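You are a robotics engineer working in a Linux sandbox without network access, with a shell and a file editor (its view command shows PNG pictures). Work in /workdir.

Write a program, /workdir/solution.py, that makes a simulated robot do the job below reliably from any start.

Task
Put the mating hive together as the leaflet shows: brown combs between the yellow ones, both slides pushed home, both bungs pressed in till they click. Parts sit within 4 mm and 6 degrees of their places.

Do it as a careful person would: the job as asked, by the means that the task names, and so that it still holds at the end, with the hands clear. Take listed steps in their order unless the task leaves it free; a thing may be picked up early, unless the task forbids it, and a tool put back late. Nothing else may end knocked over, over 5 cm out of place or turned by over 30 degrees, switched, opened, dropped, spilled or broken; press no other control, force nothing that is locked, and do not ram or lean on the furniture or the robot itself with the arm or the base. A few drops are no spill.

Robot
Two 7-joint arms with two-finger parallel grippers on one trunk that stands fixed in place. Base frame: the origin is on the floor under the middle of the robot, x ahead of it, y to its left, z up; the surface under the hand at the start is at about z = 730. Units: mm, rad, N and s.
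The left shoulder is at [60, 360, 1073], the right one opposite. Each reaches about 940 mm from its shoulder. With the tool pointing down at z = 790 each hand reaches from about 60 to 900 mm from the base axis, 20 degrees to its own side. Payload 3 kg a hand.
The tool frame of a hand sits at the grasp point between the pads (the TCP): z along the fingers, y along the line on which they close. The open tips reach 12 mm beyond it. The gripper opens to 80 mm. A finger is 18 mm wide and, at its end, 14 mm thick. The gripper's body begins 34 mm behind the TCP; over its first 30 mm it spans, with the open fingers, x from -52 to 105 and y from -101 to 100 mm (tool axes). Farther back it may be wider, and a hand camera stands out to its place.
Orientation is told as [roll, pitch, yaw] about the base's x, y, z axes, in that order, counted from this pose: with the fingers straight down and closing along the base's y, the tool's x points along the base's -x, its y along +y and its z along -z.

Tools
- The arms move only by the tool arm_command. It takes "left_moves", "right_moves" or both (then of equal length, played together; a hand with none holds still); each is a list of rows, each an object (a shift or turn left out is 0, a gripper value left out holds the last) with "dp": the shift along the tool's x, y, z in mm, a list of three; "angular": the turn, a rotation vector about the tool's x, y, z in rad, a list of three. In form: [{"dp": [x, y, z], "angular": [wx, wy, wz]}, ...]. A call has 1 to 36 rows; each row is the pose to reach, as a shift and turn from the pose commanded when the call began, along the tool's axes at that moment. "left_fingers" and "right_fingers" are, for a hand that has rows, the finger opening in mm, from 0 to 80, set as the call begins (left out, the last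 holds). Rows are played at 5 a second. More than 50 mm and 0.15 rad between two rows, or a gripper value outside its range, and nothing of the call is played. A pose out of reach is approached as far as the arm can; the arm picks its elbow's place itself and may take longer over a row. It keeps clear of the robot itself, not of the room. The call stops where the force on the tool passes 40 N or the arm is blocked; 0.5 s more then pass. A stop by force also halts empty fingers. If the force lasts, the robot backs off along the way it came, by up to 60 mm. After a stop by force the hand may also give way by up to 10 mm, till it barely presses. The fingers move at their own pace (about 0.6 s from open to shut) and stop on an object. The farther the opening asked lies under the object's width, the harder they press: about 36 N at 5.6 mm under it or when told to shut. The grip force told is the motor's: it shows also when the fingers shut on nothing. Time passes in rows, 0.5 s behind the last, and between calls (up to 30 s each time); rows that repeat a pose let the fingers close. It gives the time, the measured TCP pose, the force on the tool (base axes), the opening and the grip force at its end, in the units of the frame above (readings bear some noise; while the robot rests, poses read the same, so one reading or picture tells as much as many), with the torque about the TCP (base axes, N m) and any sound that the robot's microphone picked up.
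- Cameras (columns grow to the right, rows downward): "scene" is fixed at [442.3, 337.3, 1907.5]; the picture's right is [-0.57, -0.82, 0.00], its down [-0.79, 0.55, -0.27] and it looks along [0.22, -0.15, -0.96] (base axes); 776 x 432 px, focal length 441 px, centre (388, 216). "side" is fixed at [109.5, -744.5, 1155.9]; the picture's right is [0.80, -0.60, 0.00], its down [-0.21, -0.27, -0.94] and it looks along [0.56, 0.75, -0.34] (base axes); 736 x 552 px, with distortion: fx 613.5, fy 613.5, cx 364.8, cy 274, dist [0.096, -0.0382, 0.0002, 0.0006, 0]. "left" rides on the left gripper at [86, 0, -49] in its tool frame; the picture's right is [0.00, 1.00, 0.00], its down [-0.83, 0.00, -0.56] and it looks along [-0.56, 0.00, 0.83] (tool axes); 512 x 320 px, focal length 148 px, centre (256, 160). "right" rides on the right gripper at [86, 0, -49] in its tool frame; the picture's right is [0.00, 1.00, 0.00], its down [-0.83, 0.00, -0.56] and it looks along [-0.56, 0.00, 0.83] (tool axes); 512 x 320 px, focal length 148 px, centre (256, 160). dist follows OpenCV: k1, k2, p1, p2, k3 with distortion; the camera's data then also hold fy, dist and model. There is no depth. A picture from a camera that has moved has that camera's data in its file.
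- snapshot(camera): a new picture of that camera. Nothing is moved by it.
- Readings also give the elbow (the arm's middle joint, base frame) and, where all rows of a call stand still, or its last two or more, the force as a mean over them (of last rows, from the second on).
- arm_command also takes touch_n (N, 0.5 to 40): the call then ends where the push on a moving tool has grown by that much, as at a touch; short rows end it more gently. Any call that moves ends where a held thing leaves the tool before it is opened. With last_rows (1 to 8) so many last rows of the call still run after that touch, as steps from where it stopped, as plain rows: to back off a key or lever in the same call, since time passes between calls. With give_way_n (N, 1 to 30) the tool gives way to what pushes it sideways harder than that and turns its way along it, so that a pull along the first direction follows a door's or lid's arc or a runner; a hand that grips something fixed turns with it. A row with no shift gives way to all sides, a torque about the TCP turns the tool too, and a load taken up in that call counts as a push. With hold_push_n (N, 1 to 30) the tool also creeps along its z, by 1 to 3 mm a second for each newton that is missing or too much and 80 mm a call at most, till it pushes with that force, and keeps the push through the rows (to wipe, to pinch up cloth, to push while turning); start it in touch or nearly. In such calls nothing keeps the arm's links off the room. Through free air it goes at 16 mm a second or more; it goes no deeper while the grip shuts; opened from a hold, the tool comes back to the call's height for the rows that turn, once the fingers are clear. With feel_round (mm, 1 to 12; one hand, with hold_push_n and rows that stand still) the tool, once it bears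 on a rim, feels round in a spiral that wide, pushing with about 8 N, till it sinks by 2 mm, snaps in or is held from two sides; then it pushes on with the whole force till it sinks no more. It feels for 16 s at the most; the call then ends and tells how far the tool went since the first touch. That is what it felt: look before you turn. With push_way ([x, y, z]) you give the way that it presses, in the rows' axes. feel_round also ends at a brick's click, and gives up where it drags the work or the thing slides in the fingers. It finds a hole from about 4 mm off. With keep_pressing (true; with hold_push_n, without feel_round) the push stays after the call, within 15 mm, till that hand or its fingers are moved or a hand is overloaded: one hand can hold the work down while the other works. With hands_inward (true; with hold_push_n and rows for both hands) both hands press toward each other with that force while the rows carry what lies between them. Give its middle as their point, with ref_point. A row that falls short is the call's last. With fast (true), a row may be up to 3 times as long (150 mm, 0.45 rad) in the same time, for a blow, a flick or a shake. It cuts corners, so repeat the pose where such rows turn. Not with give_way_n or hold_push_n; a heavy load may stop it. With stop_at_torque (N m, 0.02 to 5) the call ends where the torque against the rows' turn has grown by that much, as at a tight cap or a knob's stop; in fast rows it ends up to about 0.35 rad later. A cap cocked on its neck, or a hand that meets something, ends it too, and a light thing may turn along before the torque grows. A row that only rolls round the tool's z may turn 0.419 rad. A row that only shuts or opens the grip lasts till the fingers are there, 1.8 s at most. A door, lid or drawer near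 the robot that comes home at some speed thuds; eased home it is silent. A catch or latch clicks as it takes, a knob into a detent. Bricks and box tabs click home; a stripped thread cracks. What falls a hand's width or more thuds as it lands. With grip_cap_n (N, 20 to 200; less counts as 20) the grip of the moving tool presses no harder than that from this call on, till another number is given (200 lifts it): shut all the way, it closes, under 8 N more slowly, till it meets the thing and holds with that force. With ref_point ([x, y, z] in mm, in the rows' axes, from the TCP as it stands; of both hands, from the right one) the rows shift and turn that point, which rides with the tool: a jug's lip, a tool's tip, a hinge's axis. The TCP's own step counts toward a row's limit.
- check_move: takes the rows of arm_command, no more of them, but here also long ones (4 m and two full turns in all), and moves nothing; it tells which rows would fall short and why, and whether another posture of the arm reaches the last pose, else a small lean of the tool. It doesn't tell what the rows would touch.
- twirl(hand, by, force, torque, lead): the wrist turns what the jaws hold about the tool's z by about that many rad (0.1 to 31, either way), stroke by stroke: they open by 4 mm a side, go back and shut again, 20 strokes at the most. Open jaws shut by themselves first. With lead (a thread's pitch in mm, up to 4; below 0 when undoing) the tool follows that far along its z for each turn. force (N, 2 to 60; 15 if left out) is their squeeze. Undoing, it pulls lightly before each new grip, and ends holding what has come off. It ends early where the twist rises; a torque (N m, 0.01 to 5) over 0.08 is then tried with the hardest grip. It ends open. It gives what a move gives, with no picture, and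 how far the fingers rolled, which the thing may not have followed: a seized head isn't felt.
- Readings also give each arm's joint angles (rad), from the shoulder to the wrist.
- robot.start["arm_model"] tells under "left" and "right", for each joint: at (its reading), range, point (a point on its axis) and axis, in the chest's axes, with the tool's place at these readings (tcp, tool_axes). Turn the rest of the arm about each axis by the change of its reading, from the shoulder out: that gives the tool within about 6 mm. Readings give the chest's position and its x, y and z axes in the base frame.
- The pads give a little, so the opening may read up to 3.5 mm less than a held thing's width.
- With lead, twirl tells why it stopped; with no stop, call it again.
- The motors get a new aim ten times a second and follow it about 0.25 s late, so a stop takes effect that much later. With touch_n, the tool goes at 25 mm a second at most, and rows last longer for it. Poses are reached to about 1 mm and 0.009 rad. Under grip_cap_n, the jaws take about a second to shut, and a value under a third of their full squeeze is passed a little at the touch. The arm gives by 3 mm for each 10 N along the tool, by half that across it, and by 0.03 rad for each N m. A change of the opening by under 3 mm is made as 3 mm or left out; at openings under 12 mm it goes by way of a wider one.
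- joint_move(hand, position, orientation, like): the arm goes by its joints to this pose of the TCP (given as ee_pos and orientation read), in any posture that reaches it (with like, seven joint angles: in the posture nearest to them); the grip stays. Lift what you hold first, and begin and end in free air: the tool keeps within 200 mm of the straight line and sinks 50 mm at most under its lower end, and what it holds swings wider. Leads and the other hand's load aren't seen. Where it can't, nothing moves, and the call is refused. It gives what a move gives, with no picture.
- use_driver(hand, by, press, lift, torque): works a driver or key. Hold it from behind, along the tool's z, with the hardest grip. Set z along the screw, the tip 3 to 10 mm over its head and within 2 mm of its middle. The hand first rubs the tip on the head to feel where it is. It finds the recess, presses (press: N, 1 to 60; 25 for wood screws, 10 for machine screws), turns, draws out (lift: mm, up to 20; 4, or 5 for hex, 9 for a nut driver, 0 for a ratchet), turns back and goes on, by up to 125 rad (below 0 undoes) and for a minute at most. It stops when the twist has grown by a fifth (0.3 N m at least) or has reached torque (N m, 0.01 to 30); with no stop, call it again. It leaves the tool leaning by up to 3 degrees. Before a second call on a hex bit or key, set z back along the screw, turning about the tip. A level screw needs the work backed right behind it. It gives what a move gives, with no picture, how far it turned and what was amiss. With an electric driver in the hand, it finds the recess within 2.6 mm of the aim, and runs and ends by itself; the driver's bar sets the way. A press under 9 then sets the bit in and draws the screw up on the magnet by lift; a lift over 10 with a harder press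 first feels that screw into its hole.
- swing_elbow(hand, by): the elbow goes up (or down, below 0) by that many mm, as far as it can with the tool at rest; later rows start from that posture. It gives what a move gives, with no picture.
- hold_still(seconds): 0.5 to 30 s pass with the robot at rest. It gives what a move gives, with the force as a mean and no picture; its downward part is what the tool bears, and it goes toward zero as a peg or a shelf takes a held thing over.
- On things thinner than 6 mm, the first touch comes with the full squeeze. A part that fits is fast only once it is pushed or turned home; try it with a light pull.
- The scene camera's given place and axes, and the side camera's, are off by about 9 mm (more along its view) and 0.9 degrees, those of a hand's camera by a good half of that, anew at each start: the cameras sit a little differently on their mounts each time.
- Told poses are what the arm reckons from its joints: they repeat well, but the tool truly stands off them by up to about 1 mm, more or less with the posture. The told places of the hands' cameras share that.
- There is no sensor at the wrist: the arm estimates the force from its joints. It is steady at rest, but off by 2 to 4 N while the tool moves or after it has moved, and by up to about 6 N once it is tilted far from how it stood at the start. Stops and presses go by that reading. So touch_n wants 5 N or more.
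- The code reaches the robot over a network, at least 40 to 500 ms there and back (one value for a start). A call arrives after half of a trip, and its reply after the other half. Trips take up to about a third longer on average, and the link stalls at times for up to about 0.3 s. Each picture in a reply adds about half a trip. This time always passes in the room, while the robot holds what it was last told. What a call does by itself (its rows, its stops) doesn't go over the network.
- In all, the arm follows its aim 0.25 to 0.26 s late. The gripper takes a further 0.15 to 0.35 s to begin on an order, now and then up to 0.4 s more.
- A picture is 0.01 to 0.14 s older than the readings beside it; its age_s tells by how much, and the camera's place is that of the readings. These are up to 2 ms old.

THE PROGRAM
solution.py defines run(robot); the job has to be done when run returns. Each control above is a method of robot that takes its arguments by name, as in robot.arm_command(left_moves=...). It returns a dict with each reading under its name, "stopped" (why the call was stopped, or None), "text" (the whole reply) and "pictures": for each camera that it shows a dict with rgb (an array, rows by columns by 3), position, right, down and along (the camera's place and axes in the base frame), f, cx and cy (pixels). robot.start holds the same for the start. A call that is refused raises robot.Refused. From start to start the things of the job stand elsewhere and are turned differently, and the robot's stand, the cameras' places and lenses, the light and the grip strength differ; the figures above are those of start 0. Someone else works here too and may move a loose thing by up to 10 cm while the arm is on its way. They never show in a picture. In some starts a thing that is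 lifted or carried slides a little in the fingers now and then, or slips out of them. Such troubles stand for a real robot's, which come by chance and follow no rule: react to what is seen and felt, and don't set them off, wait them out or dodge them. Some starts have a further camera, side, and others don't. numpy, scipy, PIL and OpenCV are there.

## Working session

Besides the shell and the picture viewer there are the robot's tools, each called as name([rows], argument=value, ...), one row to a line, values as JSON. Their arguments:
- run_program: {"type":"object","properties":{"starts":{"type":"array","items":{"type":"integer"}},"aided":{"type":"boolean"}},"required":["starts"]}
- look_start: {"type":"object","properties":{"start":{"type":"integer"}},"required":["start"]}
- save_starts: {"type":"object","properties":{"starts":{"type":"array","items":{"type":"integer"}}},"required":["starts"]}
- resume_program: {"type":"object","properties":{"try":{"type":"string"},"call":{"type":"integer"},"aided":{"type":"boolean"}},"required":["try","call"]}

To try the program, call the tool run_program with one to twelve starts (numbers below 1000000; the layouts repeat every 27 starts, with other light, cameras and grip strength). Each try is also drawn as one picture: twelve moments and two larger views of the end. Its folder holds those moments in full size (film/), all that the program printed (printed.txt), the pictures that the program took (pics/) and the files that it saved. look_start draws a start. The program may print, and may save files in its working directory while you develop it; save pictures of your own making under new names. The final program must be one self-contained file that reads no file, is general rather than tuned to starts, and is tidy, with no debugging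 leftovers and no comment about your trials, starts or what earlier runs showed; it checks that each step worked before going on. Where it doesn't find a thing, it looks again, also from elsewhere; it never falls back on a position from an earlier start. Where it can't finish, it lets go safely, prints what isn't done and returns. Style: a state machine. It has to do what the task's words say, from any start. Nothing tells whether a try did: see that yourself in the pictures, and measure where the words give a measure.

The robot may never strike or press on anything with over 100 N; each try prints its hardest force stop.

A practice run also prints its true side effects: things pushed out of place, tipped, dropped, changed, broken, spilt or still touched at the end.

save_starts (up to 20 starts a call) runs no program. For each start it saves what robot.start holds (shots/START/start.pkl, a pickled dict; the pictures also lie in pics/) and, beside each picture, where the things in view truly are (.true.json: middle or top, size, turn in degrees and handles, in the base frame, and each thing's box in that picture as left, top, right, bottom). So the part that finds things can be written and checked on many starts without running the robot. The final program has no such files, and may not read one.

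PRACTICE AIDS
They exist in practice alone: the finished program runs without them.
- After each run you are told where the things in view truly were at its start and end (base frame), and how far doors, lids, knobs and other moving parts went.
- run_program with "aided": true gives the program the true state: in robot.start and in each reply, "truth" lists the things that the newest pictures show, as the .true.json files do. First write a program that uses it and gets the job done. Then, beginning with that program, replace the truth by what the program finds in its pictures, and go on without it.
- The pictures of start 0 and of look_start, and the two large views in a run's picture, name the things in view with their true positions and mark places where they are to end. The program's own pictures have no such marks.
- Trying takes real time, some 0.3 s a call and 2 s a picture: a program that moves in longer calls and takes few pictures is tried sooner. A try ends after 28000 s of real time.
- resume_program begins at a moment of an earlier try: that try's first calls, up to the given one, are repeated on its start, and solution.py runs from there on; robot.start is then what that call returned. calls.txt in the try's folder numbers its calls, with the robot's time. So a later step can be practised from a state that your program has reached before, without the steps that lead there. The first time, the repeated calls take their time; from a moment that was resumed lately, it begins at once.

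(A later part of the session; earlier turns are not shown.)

```bash
cd /workdir && cat src/f_plan.py
```

```text
# ------------------------------------------------------------------ planning

@dataclass(eq=False)
class Grip:
    """The tool's pose in a thing's frame, the thing's width there, and how wide the fingers come to it."""
    pose: np.ndarray
    width: float
    opening: float
    cost: float

    @cached_property
    def corners(self):
        """The corners of the open hand, in the thing's frame."""
        return np.vstack([apply(pose, shape.corners) for shape, pose in hand_bodies(self.pose, self.opening)])


Transfer = namedtuple("Transfer", "thing hand grip place track", defaults=[None])
Pull = namedtuple("Pull", "thing hand press way")
Push = namedtuple("Push", "thing hand poke")
FLIPS = (np.eye(4), HALF_TURN)
HOVER = 70.0
BENCH_EDGE = 545.0
TIPS = {"gate": -76, "bung": 17}  # How far out of an attitude of rest a part can be let go, to tip into it.
SLOT_WAYS = {"rack": ((108, 0), [(9, 2)]), "block": ((30, 0), [(20, 14)])}


class Place:
    """Where a thing is to go: a pose on a host (or on the bench), and the way in as shifts from it.

    A plain number stands for a shift outward.  The catches are the stretches on which the thing could snag.
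    A thing that is let go leaning tips into the settled pose."""

    def __init__(self, host, pose, way=(10, 0), catches=(), outward=UP, settled=None):
        self.host, self.pose, self.catches = host, pose, catches
        self.settled = pose if settled is None else settled
        self.outward = np.array(outward, float)
        self.way = [self.outward * offset if np.isscalar(offset) else np.array(offset, float) for offset in way]

    def at(self, offset=(0, 0, 0)):
        return (self.host.pose if self.host else np.eye(4)) @ shift(*offset) @ self.pose

    def miss(self, pose):
        """How far out of this place a thing at that pose is, and how far to the side of the way in."""
        offset = (self.host.pose[:3, :3].T if self.host else np.eye(3)) @ (pose - self.at())[:3, 3]
        return offset @ self.outward, offset - offset @ self.outward * self.outward


def present_place(thing):
    """The place in which a thing stands, for putting it back."""
    if not thing.host:
        return Place(None, thing.pose)
    return Place(thing.host, inverse(thing.host.pose) @ thing.pose, *SLOT_WAYS[thing.host.kind])


def pinch(x, y, tip, yaw, tilt):
    """The tool pose that has the fingers' lowest corner at that height."""
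    angle = np.radians(tilt)
    return tool_pose(x, y, tip + 12.6 * np.cos(angle) + 9.5 * abs(np.sin(angle)), yaw, tilt)


def poking(point, way, tool):
    """The pose, turned like tool, at which shut fingertips that come that way touch the point."""
    edge = apply(tool, [9.5 * np.clip(10 * tool[:3, 0] @ way, -1, 1), 0, 12])
    return shift(*(point - edge)) @ tool


def fan(x, y, tip, yaw, width, opening, tilts=(0, 10, 20, 30), cost=0.0):
    """Grips from above, with the hand tilted either way."""
    return [Grip(pinch(x, y, tip, yaw + side, way * tilt), width, opening, cost + 0.5 * (tilt / 30) ** 2)
            for tilt in tilts for way in (1, -1)[:1 + (tilt > 0)] for side in (0, 180)]


def slanted(x, z, lean, width, opening, cost=0.0, turned=np.eye(4)):
    """The two grips that close along y, with the hand leaning by that angle."""
    return [Grip(turned @ tool_pose(x, 0, z, 0, lean) @ flip, width, opening, cost) for flip in FLIPS]


def round_rim(half, height, width, opening, inset=8):
    """Grips on the two faces of a plate, all round its rim."""
    grips = []
    for y, z in set(itertools.product((-1, 0, 1), repeat=2)) - {(0, 0)}:
        depth, spread = (inset, 60) if y and z else (inset - 4, 30)
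        anchor = shift(0, y * (half - depth), height / 2 + z * (height / 2 - depth)) @ turn("x", np.degrees(np.arctan2(-y, z)))
        for lean in range(-spread, spread + 1, 15):
            grips += slanted(0, 0, lean, width, opening, abs(lean) / 100, anchor @ turn("z", 90))
    return grips


def by_lugs():
    """Grips on a lug of a frame that lies flat."""
    return [grip for end in (-1, 1) for face in (-1, 1) for lean, out, up in ((20, 64.5, 7.6), (30, 65.5, 8.2), (40, 66.2, 8.3))
            for grip in slanted(0, 0, end * lean, 10, 26, lean / 60,
                                shift(face * up, end * out, 87) @ turn("y", 90 * face) @ turn("z", -90))]


GRIPS = {
    "body": [grip for y in (-62, 62) for x in (-88, -45, 0, 36, 90) for grip in fan(x, y, 88, 0, 14, 36, (0, 15), abs(x) / 200)],
    "floor": [Grip(tool_pose(0, -24.5, 17, 90, tilt), 22.6, 45, (tilt - 22) / 20) for tilt in (22, 27)]
    + fan(0, -20.5, 4, 90, 22.6, 45, (0,), 1.0),
    "gate": [grip for lean in (5, 15, 25, 35, 45, 55, 70, 90, 110)
             for grip in slanted(-18.5, 70 if lean < 30 else 67, lean, 15.2, 34, 0.5 * ((lean - 25) / 30) ** 2)]
    + [replace(grip, pose=turn("y", -90) @ grip.pose) for grip in fan(65.5, 0, 3.5, 90, 17, 34, (0, 12, 24, 34), 2)],
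    "grid": fan(0, 0, 82, 90, 3.8, 24),
    "feeder": fan(0, 0, 78, 0, 8, 30, (0, 8, 16, 24)),
    "comb": fan(0, 0, 77, 90, 16, 28, (0, 10, 20, 28, 35)) + fan(0, 0, 83, 90, 16, 22.5, cost=1.0),
    "foundation": fan(0, 0, 85.5, 90, 16, 28, (0, 10, 20, 28, 35)) + fan(0, 0, 85.5, 90, 16, 22.5, cost=1.0),
    "crown": fan(0, 0, 8.5, 0, 14.6, 40) + fan(0, 0, 8.5, 90, 54, 78, cost=0.2),
    "bung": [grip for yaw in range(0, 180, 30) for grip in fan(0, 0, 10.5, yaw, 33.6, 56, (0, 15, 28))],
    "roof": fan(0, 0, 70, 0, 17.6, 42, (0, 10, 20, 30)),
}
# For a part that has fallen over: further grips, and the attitudes in which it can rest halfway to upright.
RESCUES = {
    "gate": ([grip for x, z, opening in ((0, 58, 76), (0, 64, 68), (5, 28, 70)) for lean in range(-132, 130, 12)
              for grip in slanted(x, z, lean, 59.6, opening, (76 - opening) / 20)]
             + [replace(grip, cost=grip.cost + 1) for grip in round_rim(29.8, 74, 4, 26)], [turn("y", GATE_RESTS[1])]),
    "grid": (round_rim(54, 104, 3.8, 26, 10), [turn("x", 90), turn("x", -90)]),
    "feeder": (round_rim(51, 98.4, 46.2, 68, 12) + [grip for way in (-1, 1) for lean in (36, 42, 50)
                                                    for grip in slanted(way * 3, 92, way * lean, 8, 28)],
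               [turn("x", 90), turn("x", -90)]),
    "bung": ([grip for yaw in range(0, 360, 30) for lean in (42, 48, 62, 75, 90, 105, 120, 133)
              for grip in slanted(0, 0, lean, 33.6, 56, 0, shift(z=16 if lean < 90 else 7) @ turn("z", yaw)
                                  @ turn("y", -lean) @ shift(z=3) @ turn("y", lean))], [turn("y", 90)]),
    **dict.fromkeys(FRAMES, (round_rim(50, 92, 15.4, 32) + by_lugs() + fan(0, 0, 87.5, 90, 16, 26, cost=1.0),
                             [turn("x", 82.4), turn("x", -82.4)])),
}
# Where shut fingertips can push a part home, in the axes of its host and from its origin, and at what cost.
POKES = {"floor": [(poking(np.array([x, y, z]), np.array([0, 1, 0]), tool_pose(0, 0, 0, 90 + yaw, tilt) @ flip),
                    abs(x) / 50 + abs(yaw) / 40 + abs(tilt - 28) / 30)
                   for x, y, z in ((0, -30.7, 11), (-50, -7.3, 9), (50, -7.3, 9))
                   for yaw in (0, -20, 20) for tilt in (16, 28, 36) for flip in FLIPS],
         "bung": [(poking(22.4 * UP, -UP, tool_pose(0, 0, 0, yaw, tilt)), abs(tilt) / 40)
                  for yaw in range(0, 360, 30) for tilt in (0, -15, 15, -28, 28)]}


def gap(one, pose, other, other_pose, limit):
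    """The distance between two shapes, or the limit if they are farther apart."""
    relative = inverse(other_pose) @ pose
    if np.linalg.norm(apply(relative, one.middle) - other.middle) > one.radius + other.radius + limit:
        return limit
    least = limit
    for source, target, T in ((one, other, relative), (other, one, inverse(relative))):
        points = apply(T, source.shell)
        points = points[((points > target.low - limit - 4) & (points < target.high + limit + 4)).all(1)]
        if not len(points):
            break
        least = min(least, target.distance(points).min())
    return least


def shape_clear(shape, pose, things, margin):
    return all(gap(shape, pose, thing.shape, thing.pose, margin) >= margin for thing in things)


def hand_clear(hand, tool, opening, things, margin=0.5):
    """Whether the fingers keep that margin from the bench and the things, and the rest of the arm a wider one."""
    for shape, pose in hand_bodies(tool, opening):
        room = margin if shape is FINGER else margin + 2.5
        if apply(pose, shape.corners)[:, 2].min() < TABLE + room or not shape_clear(shape, pose, things, room):
            return False
    centres, radii = Posture(hand, tool).balls()
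    return all((thing.shape.distance(apply(inverse(thing.pose), centres)) > radii + margin).all()
               for thing in things if apply(thing.pose, thing.shape.corners)[:, 2].max() > (centres[:, 2] - radii).min())


def effort(hand, *tools):
    """The worst strain in these poses; infinite if the arm can't take one of them."""
    worst = 0.0
    for tool in tools:
        posture = tool[2, 2] < -0.3 and Posture(hand, tool)
        if not (posture and posture.feasible):
            return np.inf
        worst = max(worst, posture.strain)
    return worst


def winding(hand, start, end):
    """By how many degrees the wrist turns between two poses."""
    return abs(Posture(hand, end).twist - Posture(hand, start).twist)


def above(tool, height):
    """The pose from which a hand comes down to this one; a tilted hand goes the last bit along its fingers."""
    steep = tool[2, 2] > -0.75 or abs(tool[2, 1]) > 0.15
    return shift(z=height) @ tool @ shift(z=-20 if steep else -7 * (tool[2, 2] > -0.97))


def shaft_clear(hand, tool, opening, things):
    """Whether a hand can come down to this pose."""
    shaft = [tool] + [above(tool, z) for z in (2, 10, 20, 40, HOVER, 110)]
    return all(hand_clear(hand, pose, opening, things) for pose in shaft)


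def letting_go(thing, grip, place):
    """The opening at which a hand lets go."""
    return grip.width + 4 if thing.kind in FRAMES and place.host else grip.opening


def family(thing, things):
    """A thing with all that it carries."""
    return [thing] + [member for guest in things if guest.host is thing for member in family(guest, things)]


def without(things, *unwanted):
    return [thing for thing in things if thing not in unwanted]


class Planner:
    """Finds ways to move one thing, with all that it carries, among the others."""

    def __init__(self, thing, things, fallen=False):
        grips, attitudes = RESCUES[thing.kind] if fallen else ([], [])
        self.thing, self.grips, self.tip = thing, GRIPS[thing.kind] + grips, TIPS.get(thing.kind, 0) * fallen
        self.attitudes = attitudes + [turn("y", GATE_RESTS[0] if thing.kind == "gate" else 0)]
        self.members = family(thing, things)
        self.others = without(things, *self.members)

    def copies(self, pose):
        """The thing and its guests as they would stand with the thing at that pose."""
        moved, copies = pose @ inverse(self.thing.pose), {}
        for member in self.members:
            copies[member] = Thing(member.kind, moved @ member.pose, host=copies.get(member.host))
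        return list(copies.values())

    def options(self, poses, among=None):
        """The hands and grips whose arm can hold the thing in all these poses, easiest first."""
        if among is None:
            among = [(1.5 * self.thing.failed_grips.count((hand, grip)), hand, grip) for hand in HANDS for grip in self.grips]
        lowest = min(poses, key=lambda pose: pose[2, 3])[2]
        rated = [(max(cost, grip.cost + effort(hand, *(pose @ grip.pose for pose in poses))), hand, grip)
                 for cost, hand, grip in among if (grip.corners @ lowest[:3]).min() + lowest[3] > TABLE]
        return sorted((option for option in rated if option[0] < np.inf), key=lambda option: option[0])

    def takes(self, pose, among=None):
        return self.options([pose, shift(z=HOVER) @ pose], among)

    def puts(self, place, among=None):
        return self.options([place.at(offset) for offset in place.way], among)

    def can_take(self, hand, grip, pose):
        return shaft_clear(hand, pose @ grip.pose, grip.opening, self.others + self.copies(pose))

    def can_put(self, hand, grip, place):
        end = place.at(place.way[-1])
        shares = () if place.settled is place.pose else (0.2, 0.4, 0.6)
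        falling = [Thing(self.thing.kind, between(place.pose, place.settled, share)) for share in shares]
        if self.thing.kind == "gate" and place.host and place.host.kind == "body" and (grip.pose @ CAMERA)[0, 3] > 0:
            return False  # The wall would hide the gate from the hand's camera.
        return (shaft_clear(hand, end @ grip.pose, letting_go(self.thing, grip, place), self.others + self.copies(end) + falling)
                and all(hand_clear(hand, place.at(offset) @ grip.pose, grip.width, self.others) for offset in place.way))

    def way_free(self, place):
        """Whether the thing itself has room on its way in."""
        hive = place.host and (place.host.host or place.host)
        strangers = without(self.others, *family(hive, self.others)) if hive else self.others
        return all(shape_clear(member.shape, member.pose, strangers, 3 if place.host else 14)
                   for offset in place.way for member in self.copies(place.at(offset)))

    def beginnings(self):
        """The hands and grips that can take the thing from where it is."""
        return (option for option in self.takes(self.thing.pose) if self.can_take(*option[1:], self.thing.pose))

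    def endings(self, places):
        """The hands and grips that can put the thing in one of these places."""
        found, options = set(), [(*option, place) for place in filter(self.way_free, places) for option in self.puts(place)]
        for cost, hand, grip, place in sorted(options, key=lambda option: option[0]):
            if (hand, grip) not in found and self.can_put(hand, grip, place):
                found.add((hand, grip))
                yield cost, hand, grip

    def direct(self, places, pose=None):
        """The easiest transfer with one grip to any of these places, or None."""
        pose = self.thing.pose if pose is None else pose
        takes, can_take = self.takes(pose), lru_cache(None)(partial(self.can_take, pose=pose))
        options = [(cost + winding(hand, pose @ grip.pose, place.at() @ grip.pose) / 300, hand, grip, place)
                   for place in places if self.way_free(place) for cost, hand, grip in self.puts(place, takes)]
        for _, hand, grip, place in sorted(options, key=lambda option: option[0]):
            if can_take(hand, grip) and self.can_put(hand, grip, place):
                return Transfer(self.thing, hand, grip, place)
        return None

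    def spots(self):
        """Groups of places in which the thing could be set down, the handiest first."""
        rests = [resting(self.thing.kind, attitude) for attitude in self.attitudes]
< truncated lines 286-326 >
...n that place, or None."""
        seat = place.host.pose @ shift(*place.pose[:3, 3])
        start = shift(*(max(place.miss(self.thing.pose)[0], 0) + 9) * place.host.pose[:3, :3] @ place.outward) @ seat
        rated = [(cost + effort(hand, seat @ poke, above(start @ poke, 45)), hand, poke)
                 for hand in HANDS for poke, cost in POKES[self.thing.kind]]
        for cost, hand, poke in sorted(rated, key=lambda option: option[0]):
            if (cost < np.inf and shaft_clear(hand, start @ poke, 0, self.others + [self.thing])
                    and hand_clear(hand, seat @ poke, 0, self.others)):
                return Push(self.thing, hand, inverse(place.host.pose) @ seat @ poke)
        return None

    def find(self, places):
        """The next move that brings the thing toward one of these places, or None."""
        last_resort = self.rescue if self.thing.kind in RESCUES else self.pull
        return self.direct(places) or self.relay(places) or last_resort(places)

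    def rescue(self, places):
        """A move toward setting the thing up again when the usual grips don't serve as it lies, or None."""
        rescuer = Planner(self.thing, self.others + self.members, fallen=True)
        rests = itertools.islice(self.rests(places), 36 * any(rescuer.beginnings()))
        rests = [place for rest in rests for place in rescuer.arrivals(rest)]
        return rescuer.direct(rests) or rescuer.relay(rests)

    def make_room(self, places):
        """A transfer that takes a loose neighbour out of the way, or None."""
        things, middle = self.others + self.members, self.thing.middle
        for other in sorted(self.others, key=lambda other: np.linalg.norm(other.middle - middle))[:5]:
            built_in = other.host and other.host.kind in ("body", "crown")
            if other.kind in PARTS and not built_in and Planner(self.thing, without(things, other)).find(places):
                mover = Planner(other, things)
                return mover.direct([place for group in mover.spots() for place in group[::2]
                                     if np.linalg.norm(place.at()[:3, 3] - middle) > 130 + other.shape.radius][:120])
        return None

    def pull(self, places):
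        """How to press on the ridge of a roof that is out of reach and slide it nearer, or None."""
        pose, pulls = self.thing.pose, []
        hand = "left" if pose[1, 3] > 0 else "right"
        shoulder = np.array([60, 360 * SIDE[hand], TABLE])
        for along in (0, -70, 70, -120, 120) if self.thing.kind == "roof" and any(self.endings(places)) else ():
            point = apply(pose, [along, 0, self.thing.shape.high[2]])
            heading = np.degrees(np.arctan2(*(point - shoulder)[1::-1]))
            presses = (pinch(*point + 4 * UP, heading, tilt) for tilt in (0, 10, 20, 30, 38, 45))
            press = next((press for press in presses if effort(hand, press, shift(z=HOVER) @ press) < 1
                          and shaft_clear(hand, press, 0, self.others + [self.thing])), None)
            for angle in () if press is None else (0, 30, -30, 60, -60):
                step, moved = apply(turn("z", heading + angle), [-20, 0, 0]), pose
                for count in range(1, 9):
                    moved = towed(moved, along, step)
                    if not (shape_clear(self.thing.shape, moved, self.others, 12)
                            and hand_clear(hand, shift(*count * step) @ press, 0, self.others + self.copies(moved))):
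                        break
                    pulls.append((count + abs(along) / 60, moved, Pull(self.thing, hand, press, count * step)))
        for _, moved, pull in sorted(pulls, key=lambda option: option[0]):
            if self.direct(places, moved) and self.direct(places, shift(x=15) @ moved):
                return pull
        return min(pulls, key=lambda option: np.linalg.norm(option[1][:3, 3] - shoulder), default=[None])[-1]


def towed(pose, along, step, gyration=140.0):
    """Where a thing slides to when a point on its x axis is moved by that step."""
    forward, sideways, _ = pose[:3, :3].T @ step
    share = sideways / (along ** 2 + gyration ** 2)
    return pose @ shift(forward, share * gyration ** 2) @ turn("z", np.degrees(share * along))


def route(hand, start, end, opening, things, load=None):
    """A path up from start, across and down to end that is clear, for a load (in the tool's frame) too."""
    def free(tool):
        return ((load is None or shape_clear(load.shape, tool @ load.pose, things, 8)
                 and apply(tool @ load.pose, load.shape.corners)[:, 2].min() > TABLE + 5)
                and Posture(hand, tool).stretch < FULL_STRETCH + 2 and hand_clear(hand, tool, opening, things, 8))

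    level = max(start[2, 3], end[2, 3])
    for rise in range(0, 260, 20):
        ends = [within_reach(hand, shift(z=level + rise - pose[2, 3]) @ pose) for pose in (start, end)]
        line = [ends[0]] + sweep(hand, *ends)
        for bulge in (0, 45, 90)[:1 + 2 * (len(line) > 6)]:
            path = [shift(x=-bulge * np.sin(np.pi * k / (len(line) - 1))) @ tool for k, tool in enumerate(line)]
            if all(free(path[k]) for k in np.argsort(np.arange(len(path)) * 0.618 % 1)):
                return path + [end]
    return None


def awkwardness(x, y, yaw, step):
    """How badly the body stands for that step.  The slides need room in front of it, the rest wants it near."""
    depth = x - (815 if step.kind in ("floor", "gate") else 730)
    return (depth / 45) ** 2 + ((y + 15) / 60) ** 2 + (wrap(yaw + 90) / 20) ** 2


class Stands:
    """Where on the bench the body can be slid to, and by which way."""

    GRID = np.stack(np.meshgrid(np.arange(700, 1001, 10), np.arange(-260, 201, 10), np.arange(-180, 180, 5), indexing="ij"), -1)

    def __init__(self, body, things):
        self.body, self.planner, self.nodes = body, Planner(body, things), self.GRID.reshape(-1, 3)
        self.room = self._room()
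        toll = 1 + (np.maximum(24 - self.room, 0) / 6) ** 3 + np.maximum(self.nodes[:, 0] - 890, 0) / 15
        index, links = np.arange(len(self.nodes)).reshape(self.GRID.shape[:3]), []
        for step in list(itertools.product((-1, 0, 1), repeat=3))[:13]:
            a, b = index.ravel(), np.roll(index, step, (0, 1, 2)).ravel()
            near = (abs(self.nodes[a, :2] - self.nodes[b, :2]) <= 10).all(1)
            links.append(np.c_[a, b, np.linalg.norm(step) * (toll[a] + toll[b]) / 2][near])
        a, b, length = np.vstack(links).T
        self.here = np.r_[body.pose[:2, 3], yaw_of(body.pose)]
        start = np.argmin(np.hypot(*(self.nodes[:, :2] - self.here[:2]).T) + abs(wrap(self.nodes[:, 2] - self.here[2])))
        graph = csr_matrix((length, (a.astype(int), b.astype(int))), shape=(len(toll), len(toll)))
        self.cost, self.previous = dijkstra(graph, False, start, return_predecessors=True)

    def _room(self):
        """For each stand, the distance between the body's outline and the nearest other thing."""
        def cells(points):
            return np.clip((points[..., :2] - (400, -800)) / 2, 0, 799).round().astype(np.int32)

        free = np.ones((800, 800), np.uint8)
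        for thing in self.planner.others:
            cv2.fillConvexPoly(free, cv2.convexHull(cells(apply(thing.pose, thing.shape.corners))), 0)
        distance = 2 * (cv2.distanceTransform(free, cv2.DIST_L2, 5) - cv2.distanceTransform(1 - free, cv2.DIST_L2, 5))
        outline = np.vstack([apply(member.pose, member.shape.edge_points[::3]) for member in self.planner.copies(np.eye(4))])
        outline = outline[(outline[:, 2] < 20) & ((abs(outline[:, :2]) > (135, 68)).any(1))]
        room = np.zeros(self.GRID.shape[:3])
        for k, yaw in enumerate(self.GRID[0, 0, :, 2]):
            where = cells(self.GRID[:, :, k, None, :2] + apply(turn("z", yaw), outline)[:, :2])
            room[:, :, k] = distance[where[..., 1], where[..., 0]].min(-1)
        return room.ravel()

    def suits(self, node, step, part, direct):
        """Whether the step can be done with the body there, or a little off that stand."""
        for slack in ((3, 0, 0), (-3, 3, 0), (-3, -3, 0)):
            copies = self.planner.copies(on_table(*self.nodes[node] + slack))
            things = self.planner.others + copies
            if any(copy.kind == "floor" and not Planner(copy, things).push(leaflet()[0].places(copies[0])[0]) for copy in copies):
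                return False
            mover, places = Planner(part, things), step.places(next(copy for copy in copies if copy.kind == step.host))
            if part not in self.planner.members and not (mover.direct(places) if direct else mover.find(places)):
                return False
        return True

    def better(self, step, part, gain=-np.inf):
        """The first drag toward a stand that suits the step and is by that gain less awkward, or None."""
        if part not in self.planner.members and (abs(apply(inverse(self.body.pose), part.middle)[:2]) < (136, 69)).all():
            return None  # It has fallen onto the body.
        rating = awkwardness(*self.nodes.T, step)
        allowed = (self.room > 9) & (self.cost > 0) & (abs(self.nodes[:, 2] + 90) <= 20)
        allowed &= rating < awkwardness(*self.here, step) - gain
        goals = np.flatnonzero(allowed)
        goals = goals[np.argsort((rating + self.cost / 40 + np.maximum(20 - self.room, 0) / 10)[goals])]
        goal = next(itertools.chain((node for node in goals[:900] if self.suits(node, step, part, True)),
                                    (node for node in goals[:900:23] if self.suits(node, step, part, False))), None)
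        return None if goal is None else self._drag(self._path(goal))

    def _path(self, node):
        nodes = [node]
        while self.previous[nodes[-1]] >= 0:
            nodes.append(self.previous[nodes[-1]])
        stands = np.vstack([self.here] + [self.nodes[k] for k in (nodes[:-1] or nodes)[::-1]])
        stands[:, 2] = np.unwrap(stands[:, 2], period=360)
        for _ in range(3):
            stands[1:-1] = (stands[:-2] + stands[1:-1] + stands[2:]) / 3
        return [on_table(*stand) for stand in stands]

    def _drag(self, path):
        """The grip that takes the body farthest along the path."""
        planner, rated = self.planner, []
        for _, hand, grip in planner.takes(path[0]):
            strains = list(itertools.takewhile(lambda strain: strain < 1.3, (effort(hand, pose @ grip.pose) for pose in path)))
            if len(strains) > 1:
                rated.append((grip.cost + max(strains) - len(strains) - 3 * (len(strains) == len(path)), len(strains), hand, grip))
        for _, count, hand, grip in sorted(rated, key=lambda option: option[0]):
            if (planner.can_take(hand, grip, path[0]) and planner.can_take(hand, grip, path[count - 1])
                    and all(hand_clear(hand, pose @ grip.pose, grip.width, planner.others, 5) for pose in path[:count:2])):
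                return Transfer(self.body, hand, grip, Place(None, path[count - 1]), path[1:count])
        return None


# ---------------------------------------------------------------- the leaflet

class Step:
    """One part's place in the hive, and how far the work on it has come."""

    def __init__(self, name, kind, seat, way, *catches, host="body", outward=UP):
        self.name, self.kind, self.seat, self.way, self.catches = name, kind, seat, way, catches
        self.host, self.outward = host, outward
        self.thing, self.done, self.clicked = None, False, False
        self.plans = self.pushes = self.setbacks = 0

    def places(self, host):
        turns = {"floor": (0,), "gate": (0,), "bung": range(0, 360, 30)}.get(self.kind, (0, 180))
        return [Place(host, self.seat @ turn("z", angle), self.way, self.catches, self.outward) for angle in turns]

    def place(self):
        """The place that the step's part is nearest to."""
        return min(self.places(self.thing.host), key=lambda place: apart(place.at(), self.thing.pose)[1])

    def misses(self):
        """How far the part is out of its place, to the side of it, and turned from it."""
        if not (self.thing and self.thing.host and self.thing.host.kind == self.host):
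            return np.inf, np.inf, np.inf
        place, pose = self.place(), self.thing.pose
        out, aside = place.miss(pose)
        return out, np.linalg.norm(aside), lean_of(pose) if self.kind == "bung" else apart(place.at(), pose)[1]

    def claim(self, thing, host):
        """Takes a dropped part as this step's if it has fallen into the step's place."""
        misses = [(np.linalg.norm(place.miss(thing.pose)[1]), abs(place.miss(thing.pose)[0]), apart(place.at(), thing.pose)[1])
                  for place in self.places(host)]
        if thing.kind == self.kind and any(aside < 5 and out < 9 and angle < 16 for aside, out, angle in misses):
            self.thing, thing.host, thing.rests = thing, host, False
            self.done = self.seated()

    def entered(self):
        """Whether the part only wants a push."""
        out, aside, angle = self.misses()
        return self.kind in POKES and out < self.catches[-1][0] + 3 and aside < 5 and angle < 12

    def accept(self):
        """Notes the step as done.  All but the crown board is held in place more exactly than it can be measured."""
        self.done = True
        if self.kind != "crown":
            self.thing.pose = self.place().at()

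    def seated(self, slack=0.0):
        """Whether the part is in its place; a bung must have clicked, or be right down after the hardest pushes."""
        out, aside, angle = self.misses()
        if self.kind == "bung":
            return (self.clicked or self.pushes > 2 and out < 1.2) and max(abs(out), aside) < 5
        return (-4 < out - slack < (1.8 if self.kind == "floor" else 3.0) and angle < 5.5
                and aside - slack < (2.2 if self.kind == "crown" else 3.3))


def leaflet():
    return ([Step("floor slide", "floor", shift(0, -69, 8.7), [(0, -134, 25), 134, 70, 14], (128, 119), outward=(0, -1, 0)),
             Step("entrance slide", "gate", shift(-139, 0, 16.5), [(-10, 0, 66), 62, 0], (53, 47)),
             Step("queen grid", "grid", shift(GROOVE, 0, 17), [120, 0], (94, 87)),
             Step("feeder", "feeder", shift(95.5, 0, 17), [120, 0], (108, 90))]
            + [Step(f"brown comb {k}", "comb", shift(NOTCHES[k], 0, 29), [108, 0], (14, 2)) for k in (2, 1, 3)]
            + [Step("yellow frame by the grid", "foundation", shift(NOTCHES[4], 0, 29), [108, 7.5], (14, 8)),
               Step("yellow frame by the entrance", "foundation", shift(NOTCHES[0], 0, 29), [108, 11.5], (14, 12)),
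               Step("crown board", "crown", shift(0, 0, 125), [20, 0], (3, 2))]
            + [Step(f"bung {k + 1}", "bung", shift(x, 0, 0), [22, 0], (7, 5), host="crown") for k, x in enumerate(HOLES)]
            + [Step("roof", "roof", shift(0, 0, 111.5), [52, 0], (22, 17), (14, 9))])
```

```bash
cd /workdir && sed -n 280,330p src/f_plan.py; cat src/e_arm.py
```

```text
                return Transfer(self.thing, hand, grip, place)
        return None

    def spots(self):
        """Groups of places in which the thing could be set down, the handiest first."""
        rests = [resting(self.thing.kind, attitude) for attitude in self.attitudes]
        if self.thing.kind == "grid":
            return ([Place(block, slot @ flip @ rest, *SLOT_WAYS["block"]) for rest in rests for flip in FLIPS]
                    for block in self.others if block.kind == "block" for slot in BLOCK_SLOTS)
        spots = sorted(itertools.product(range(590, 760, 30), range(-320, 321, 40)),
                       key=lambda spot: np.hypot(3 * (spot[0] - 600), spot[1]))
        rests = [turn("z", yaw) @ rest for rest in rests for yaw in range(0, 360, 30)]
        return ([Place(None, on_table(x, y, 0) @ rest) for rest in rests
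                 if x + apply(rest, self.thing.shape.corners)[:, 0].min() > BENCH_EDGE] for x, y in spots[:60])

    def arrivals(self, place):
        """A place of rest, and if there is one, the place from which the thing tips into it."""
        if not self.tip or place.pose[2, 0] > 0.5:
            return [place]
        tip, corners = turn("y", self.tip), self.thing.shape.corners
        pivot = corners[apply(place.pose @ tip, corners)[:, 2].argmin()]
        return [place, Place(None, place.pose @ about(pivot, tip), settled=place.pose)]

    def rests(self, places, beginnings=None):
        """Free places, in reach of one of these beginnings, from which one grip takes the thing to one of these places."""
        endings = list(self.endings(places[:24]))
        for group in self.spots() if endings else ():
            rated = []
            for place in group:
                in_reach = beginnings is None or any(self.puts(arrival, beginnings) for arrival in self.arrivals(place))
                if in_reach and (place.host or self.way_free(place)):
                    options = (cost for cost, *option in self.takes(place.at(), endings)[:4] if self.can_take(*option, place.at()))
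                    rated.append((next(options, np.inf), place))
            yield from (place for cost, place in sorted(rated, key=lambda pair: pair[0]) if cost < 1.8)

    def relay(self, places):
        """A transfer to a place from which the thing can be taken on, or None."""
        beginnings = list(self.beginnings())
        rests = itertools.islice(self.rests(places, beginnings), 60 if beginnings else 0)
        for place in itertools.chain.from_iterable(map(self.arrivals, rests)):
            for _, hand, grip in self.puts(place, beginnings)[:6]:
                if self.can_put(hand, grip, place):
                    return Transfer(self.thing, hand, grip, place)
        return None

    def push(self, place):
        """The easiest way to push the thing home in that place, or None."""
        seat = place.host.pose @ shift(*place.pose[:3, 3])
        start = shift(*(max(place.miss(self.thing.pose)[0], 0) + 9) * place.host.pose[:3, :3] @ place.outward) @ seat
        rated = [(cost + effort(hand, seat @ poke, above(start @ poke, 45)), hand, poke)
                 for hand in HANDS for poke, cost in POKES[self.thing.kind]]

# ---------------------------------------------------------------- the arms

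SIDE = {"left": 1, "right": -1}
OTHER = {"left": "right", "right": "left"}
UPPER_ARM, FOREARM, WRIST_OFFSET, HAND_LENGTH = 326.6, 392.8, 88.0, 207.0
FULL_STRETCH = 713.0
TWIST_RANGE = (-195.0, 105.0)


class Trouble(Exception):
    """A step didn't go as planned."""


def tool_pose(x, y, z, yaw=0.0, tilt=0.0):
    """Fingers down, turned by yaw, and tilted away from the hand camera's side."""
    return shift(x, y, z) @ turn("z", yaw) @ turn("y", -tilt) @ TOOL_DOWN


class Posture:
    """How an arm with its elbow up reaches a tool pose."""

    def __init__(self, hand, tool):
        self.hand, self.tool = hand, tool
        self.shoulder = np.array([60.0, 360.0 * SIDE[hand], 1073.0])
        z = tool[:3, 2]
        flange = tool[:3, 3] - HAND_LENGTH * z
        forearm = (flange - self.shoulder) * [1, 1, 0]
        for _ in range(5):
            link = forearm - (forearm @ z) * z
            self.link = link / (np.sqrt(link @ link) + 1e-9)
            self.wrist = flange - WRIST_OFFSET * self.link
            line = self.wrist - self.shoulder
            self.stretch, level = np.sqrt(line @ line), np.hypot(line[0], line[1])
            cosine = (FOREARM ** 2 + self.stretch ** 2 - UPPER_ARM ** 2) / (2 * FOREARM * self.stretch)
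            slope = np.arctan2(line[2], level) - np.arccos(min(cosine, 1))
            outward = line * [1, 1, 0] / level
            forearm = outward * np.cos(slope - 0.212) + UP * np.sin(slope - 0.212)
        self.elbow = self.wrist - FOREARM * (outward * np.cos(slope) + UP * np.sin(slope))
        self.bend = np.degrees(np.arccos(np.clip(forearm @ z, -1, 1)))
        lift = outward * -np.sin(slope - 0.212) + UP * np.cos(slope - 0.212)
        self.roll = np.degrees(np.arccos(np.clip(-unit(z - (z @ forearm) * forearm) @ lift, -1, 1)))
        turned = np.degrees(np.arctan2(-self.link @ tool[:3, 1], -self.link @ tool[:3, 0])) * SIDE[hand]
        self.twist = (turned + 225) % 360 - 225

    @property
    def feasible(self):
        return (330 < self.stretch < FULL_STRETCH and 8 < self.bend < 160 and self.roll < 95
                and TWIST_RANGE[0] < self.twist < TWIST_RANGE[1])

    @property
    def strain(self):
        """Zero for an easy posture, about one next to a limit."""
        excess = [(self.stretch - 680) / 30, (35 - self.bend) / 25, (self.roll - 45) / 40,
                  (self.twist - 80) / 30, (-170 - self.twist) / 30]
        return float((np.maximum(excess, 0) ** 2).sum())

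    def balls(self):
        """Centres and radii of balls that cover the wrist and the forearm."""
        flange = self.wrist + WRIST_OFFSET * self.link
        centres = [flange + self.tool[:3, 2] * k for k in (-30, 30, 85)] + list(np.linspace(self.wrist, self.elbow, 6))
        return np.array(centres), np.array([58, 58, 56, 85, 80, 72, 72, 72, 80])

    def twisted(self, twist):
        return self.tool @ turn("z", (self.twist - twist) * SIDE[self.hand])


def within_reach(hand, tool):
    """The pose, drawn in toward the shoulder if it is too far out."""
    for _ in range(2):
        posture = Posture(hand, tool)
        excess = max(posture.stretch - FULL_STRETCH + 2, 0)
        tool = shift(*(unit((posture.shoulder - posture.wrist) * [1, 1, 0]) * excess)) @ tool
    return tool


def sweep(hand, start, end, step=20.0):
    """Poses from start to end on a straight line, turning the way round that the wrist allows."""
    twists = Posture(hand, start).twist, Posture(hand, end).twist
    axis = np.cross(start[:3, 2], end[:3, 2])
    tip = unit(axis) * np.arctan2(np.linalg.norm(axis), start[:3, 2] @ end[:3, 2])
    count = int(max(apart(start, end)[0] / step, abs(twists[1] - twists[0]) * 4 / step,
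                    np.degrees(np.linalg.norm(tip)) * 4 / step)) + 1
    poses = []
    for share in np.arange(1, count) / count:
        tool = twist(np.r_[0, 0, 0, tip * share]) @ start
        tool[:3, 3] = start[:3, 3] + (end[:3, 3] - start[:3, 3]) * share
        poses.append(Posture(hand, within_reach(hand, tool)).twisted(twists[0] + (twists[1] - twists[0]) * share))
    return poses + [end]


def paced(start, poses, pace, spin):
    """Rows along a path of poses: at most pace mm and spin degrees each, eased at both ends."""
    path = [start] + list(poses)
    marks = np.cumsum([0] + [max(d / pace, a / spin, 1e-6) for d, a in map(apart, path, path[1:])])
    count = int(np.ceil(marks[-1] + min(marks[-1], 2.0)))
    speeds = np.minimum(np.minimum(np.arange(1, count + 1), np.arange(count, 0, -1)) / 3, 1)
    rows = []
    for mark in np.cumsum(speeds) / speeds.sum() * marks[-1]:
        k = min(max(np.searchsorted(marks, mark), 1), len(marks) - 1)
        rows.append(between(path[k - 1], path[k], (mark - marks[k - 1]) / (marks[k] - marks[k - 1])))
    return rows


class Arms:
    """The robot's controls in terms of poses in the base frame."""

    def __init__(self, robot):
        self.robot, self.reply = robot, robot.start
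        self.mounts = {camera: np.eye(4) for camera in HANDS + ("scene",)}
        self.aims = {hand: self.tool(hand) for hand in HANDS}
        self.clicks = 0

    def tool(self, hand):
        axes = Rotation.from_euler("xyz", self.reply[hand + "_orientation"]).as_matrix()
        return frame(self.reply[hand + "_ee_pos"], axes) @ TOOL_DOWN

    def opening(self, hand):
        return self.reply[hand + "_opening"]

    def wound_up(self, hand):
        """Whether the shoulder's joints have crept far round against each other."""
        return max(abs(self.reply[hand + "_joint angles"][k]) for k in (0, 2)) > 1.3

    def unwind(self, hand):
        swing, nod, swivel, *rest = self.reply[hand + "_joint angles"]
        like = [np.radians(wrap(np.degrees(swing + swivel))), nod * np.cos(swivel), 0.0, *rest]
        try:
            self.reply = self.robot.joint_move(hand=hand, position=list(self.reply[hand + "_ee_pos"]), like=like,
                                               orientation=list(self.reply[hand + "_orientation"]))
        except self.robot.Refused:
            return
        self.aims[hand] = self.tool(hand)

    def play(self, hand, rows, fingers=None, **options):
        """Plays rows of poses; gives the reason if the arm stopped on the way."""
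        for first in range(0, len(rows), 36):
            batch = rows[first:first + 36]
            steps = [untwist(inverse(self.aims[hand]) @ row) for row in batch]
            order = {hand + "_moves": [{"dp": s[:3].tolist(), "angular": s[3:].tolist()} for s in steps]}
            if fingers is not None:
                order[hand + "_fingers"] = float(fingers)
            self.reply = self.robot.arm_command(**order, **options)
            self.clicks += any(line.startswith("heard") and ("snap" in line or "click" in line)
                               for line in self.reply["text"].splitlines())
            miss = max(apart(self.tool(hand), batch[-1]))
            stopped = self.reply["stopped"] or ("out of reach" if "out of reach" in self.reply["text"] and miss > 6 else None)
            # Rows count from the commanded pose, round which the joints' friction scatters the measured one.
            self.aims[hand] = between(batch[-1], self.tool(hand), 1.0 if stopped or miss > 3 else 0.3)
            if stopped:
                return stopped
        return None

    def move(self, hand, *poses, pace=35.0, spin=6.0, **options):
        rows = paced(self.aims[hand], poses, pace, spin)
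        return self.play(hand, rows + rows[-1:], **options)

    def travel(self, hand, *poses, **options):
        """A move through what should be free air."""
        stopped = self.move(hand, *poses, **options)
        if stopped:
            raise Trouble(f"the {hand} arm stopped: {stopped}")

    def fingers(self, hand, opening):
        """Sets the fingers, once more if a stop halted them; gives the opening reached."""
        for _ in range(3):
            if not self.play(hand, [self.aims[hand]] * 4, fingers=opening):
                break
        return self.opening(hand)

    def snapshot(self, camera):
        picture = self.robot.snapshot(camera=camera)["pictures"][camera]
        return View(camera, picture, self.mounts, {hand: self.tool(hand) for hand in HANDS},
                    {hand: self.opening(hand) for hand in HANDS})
```

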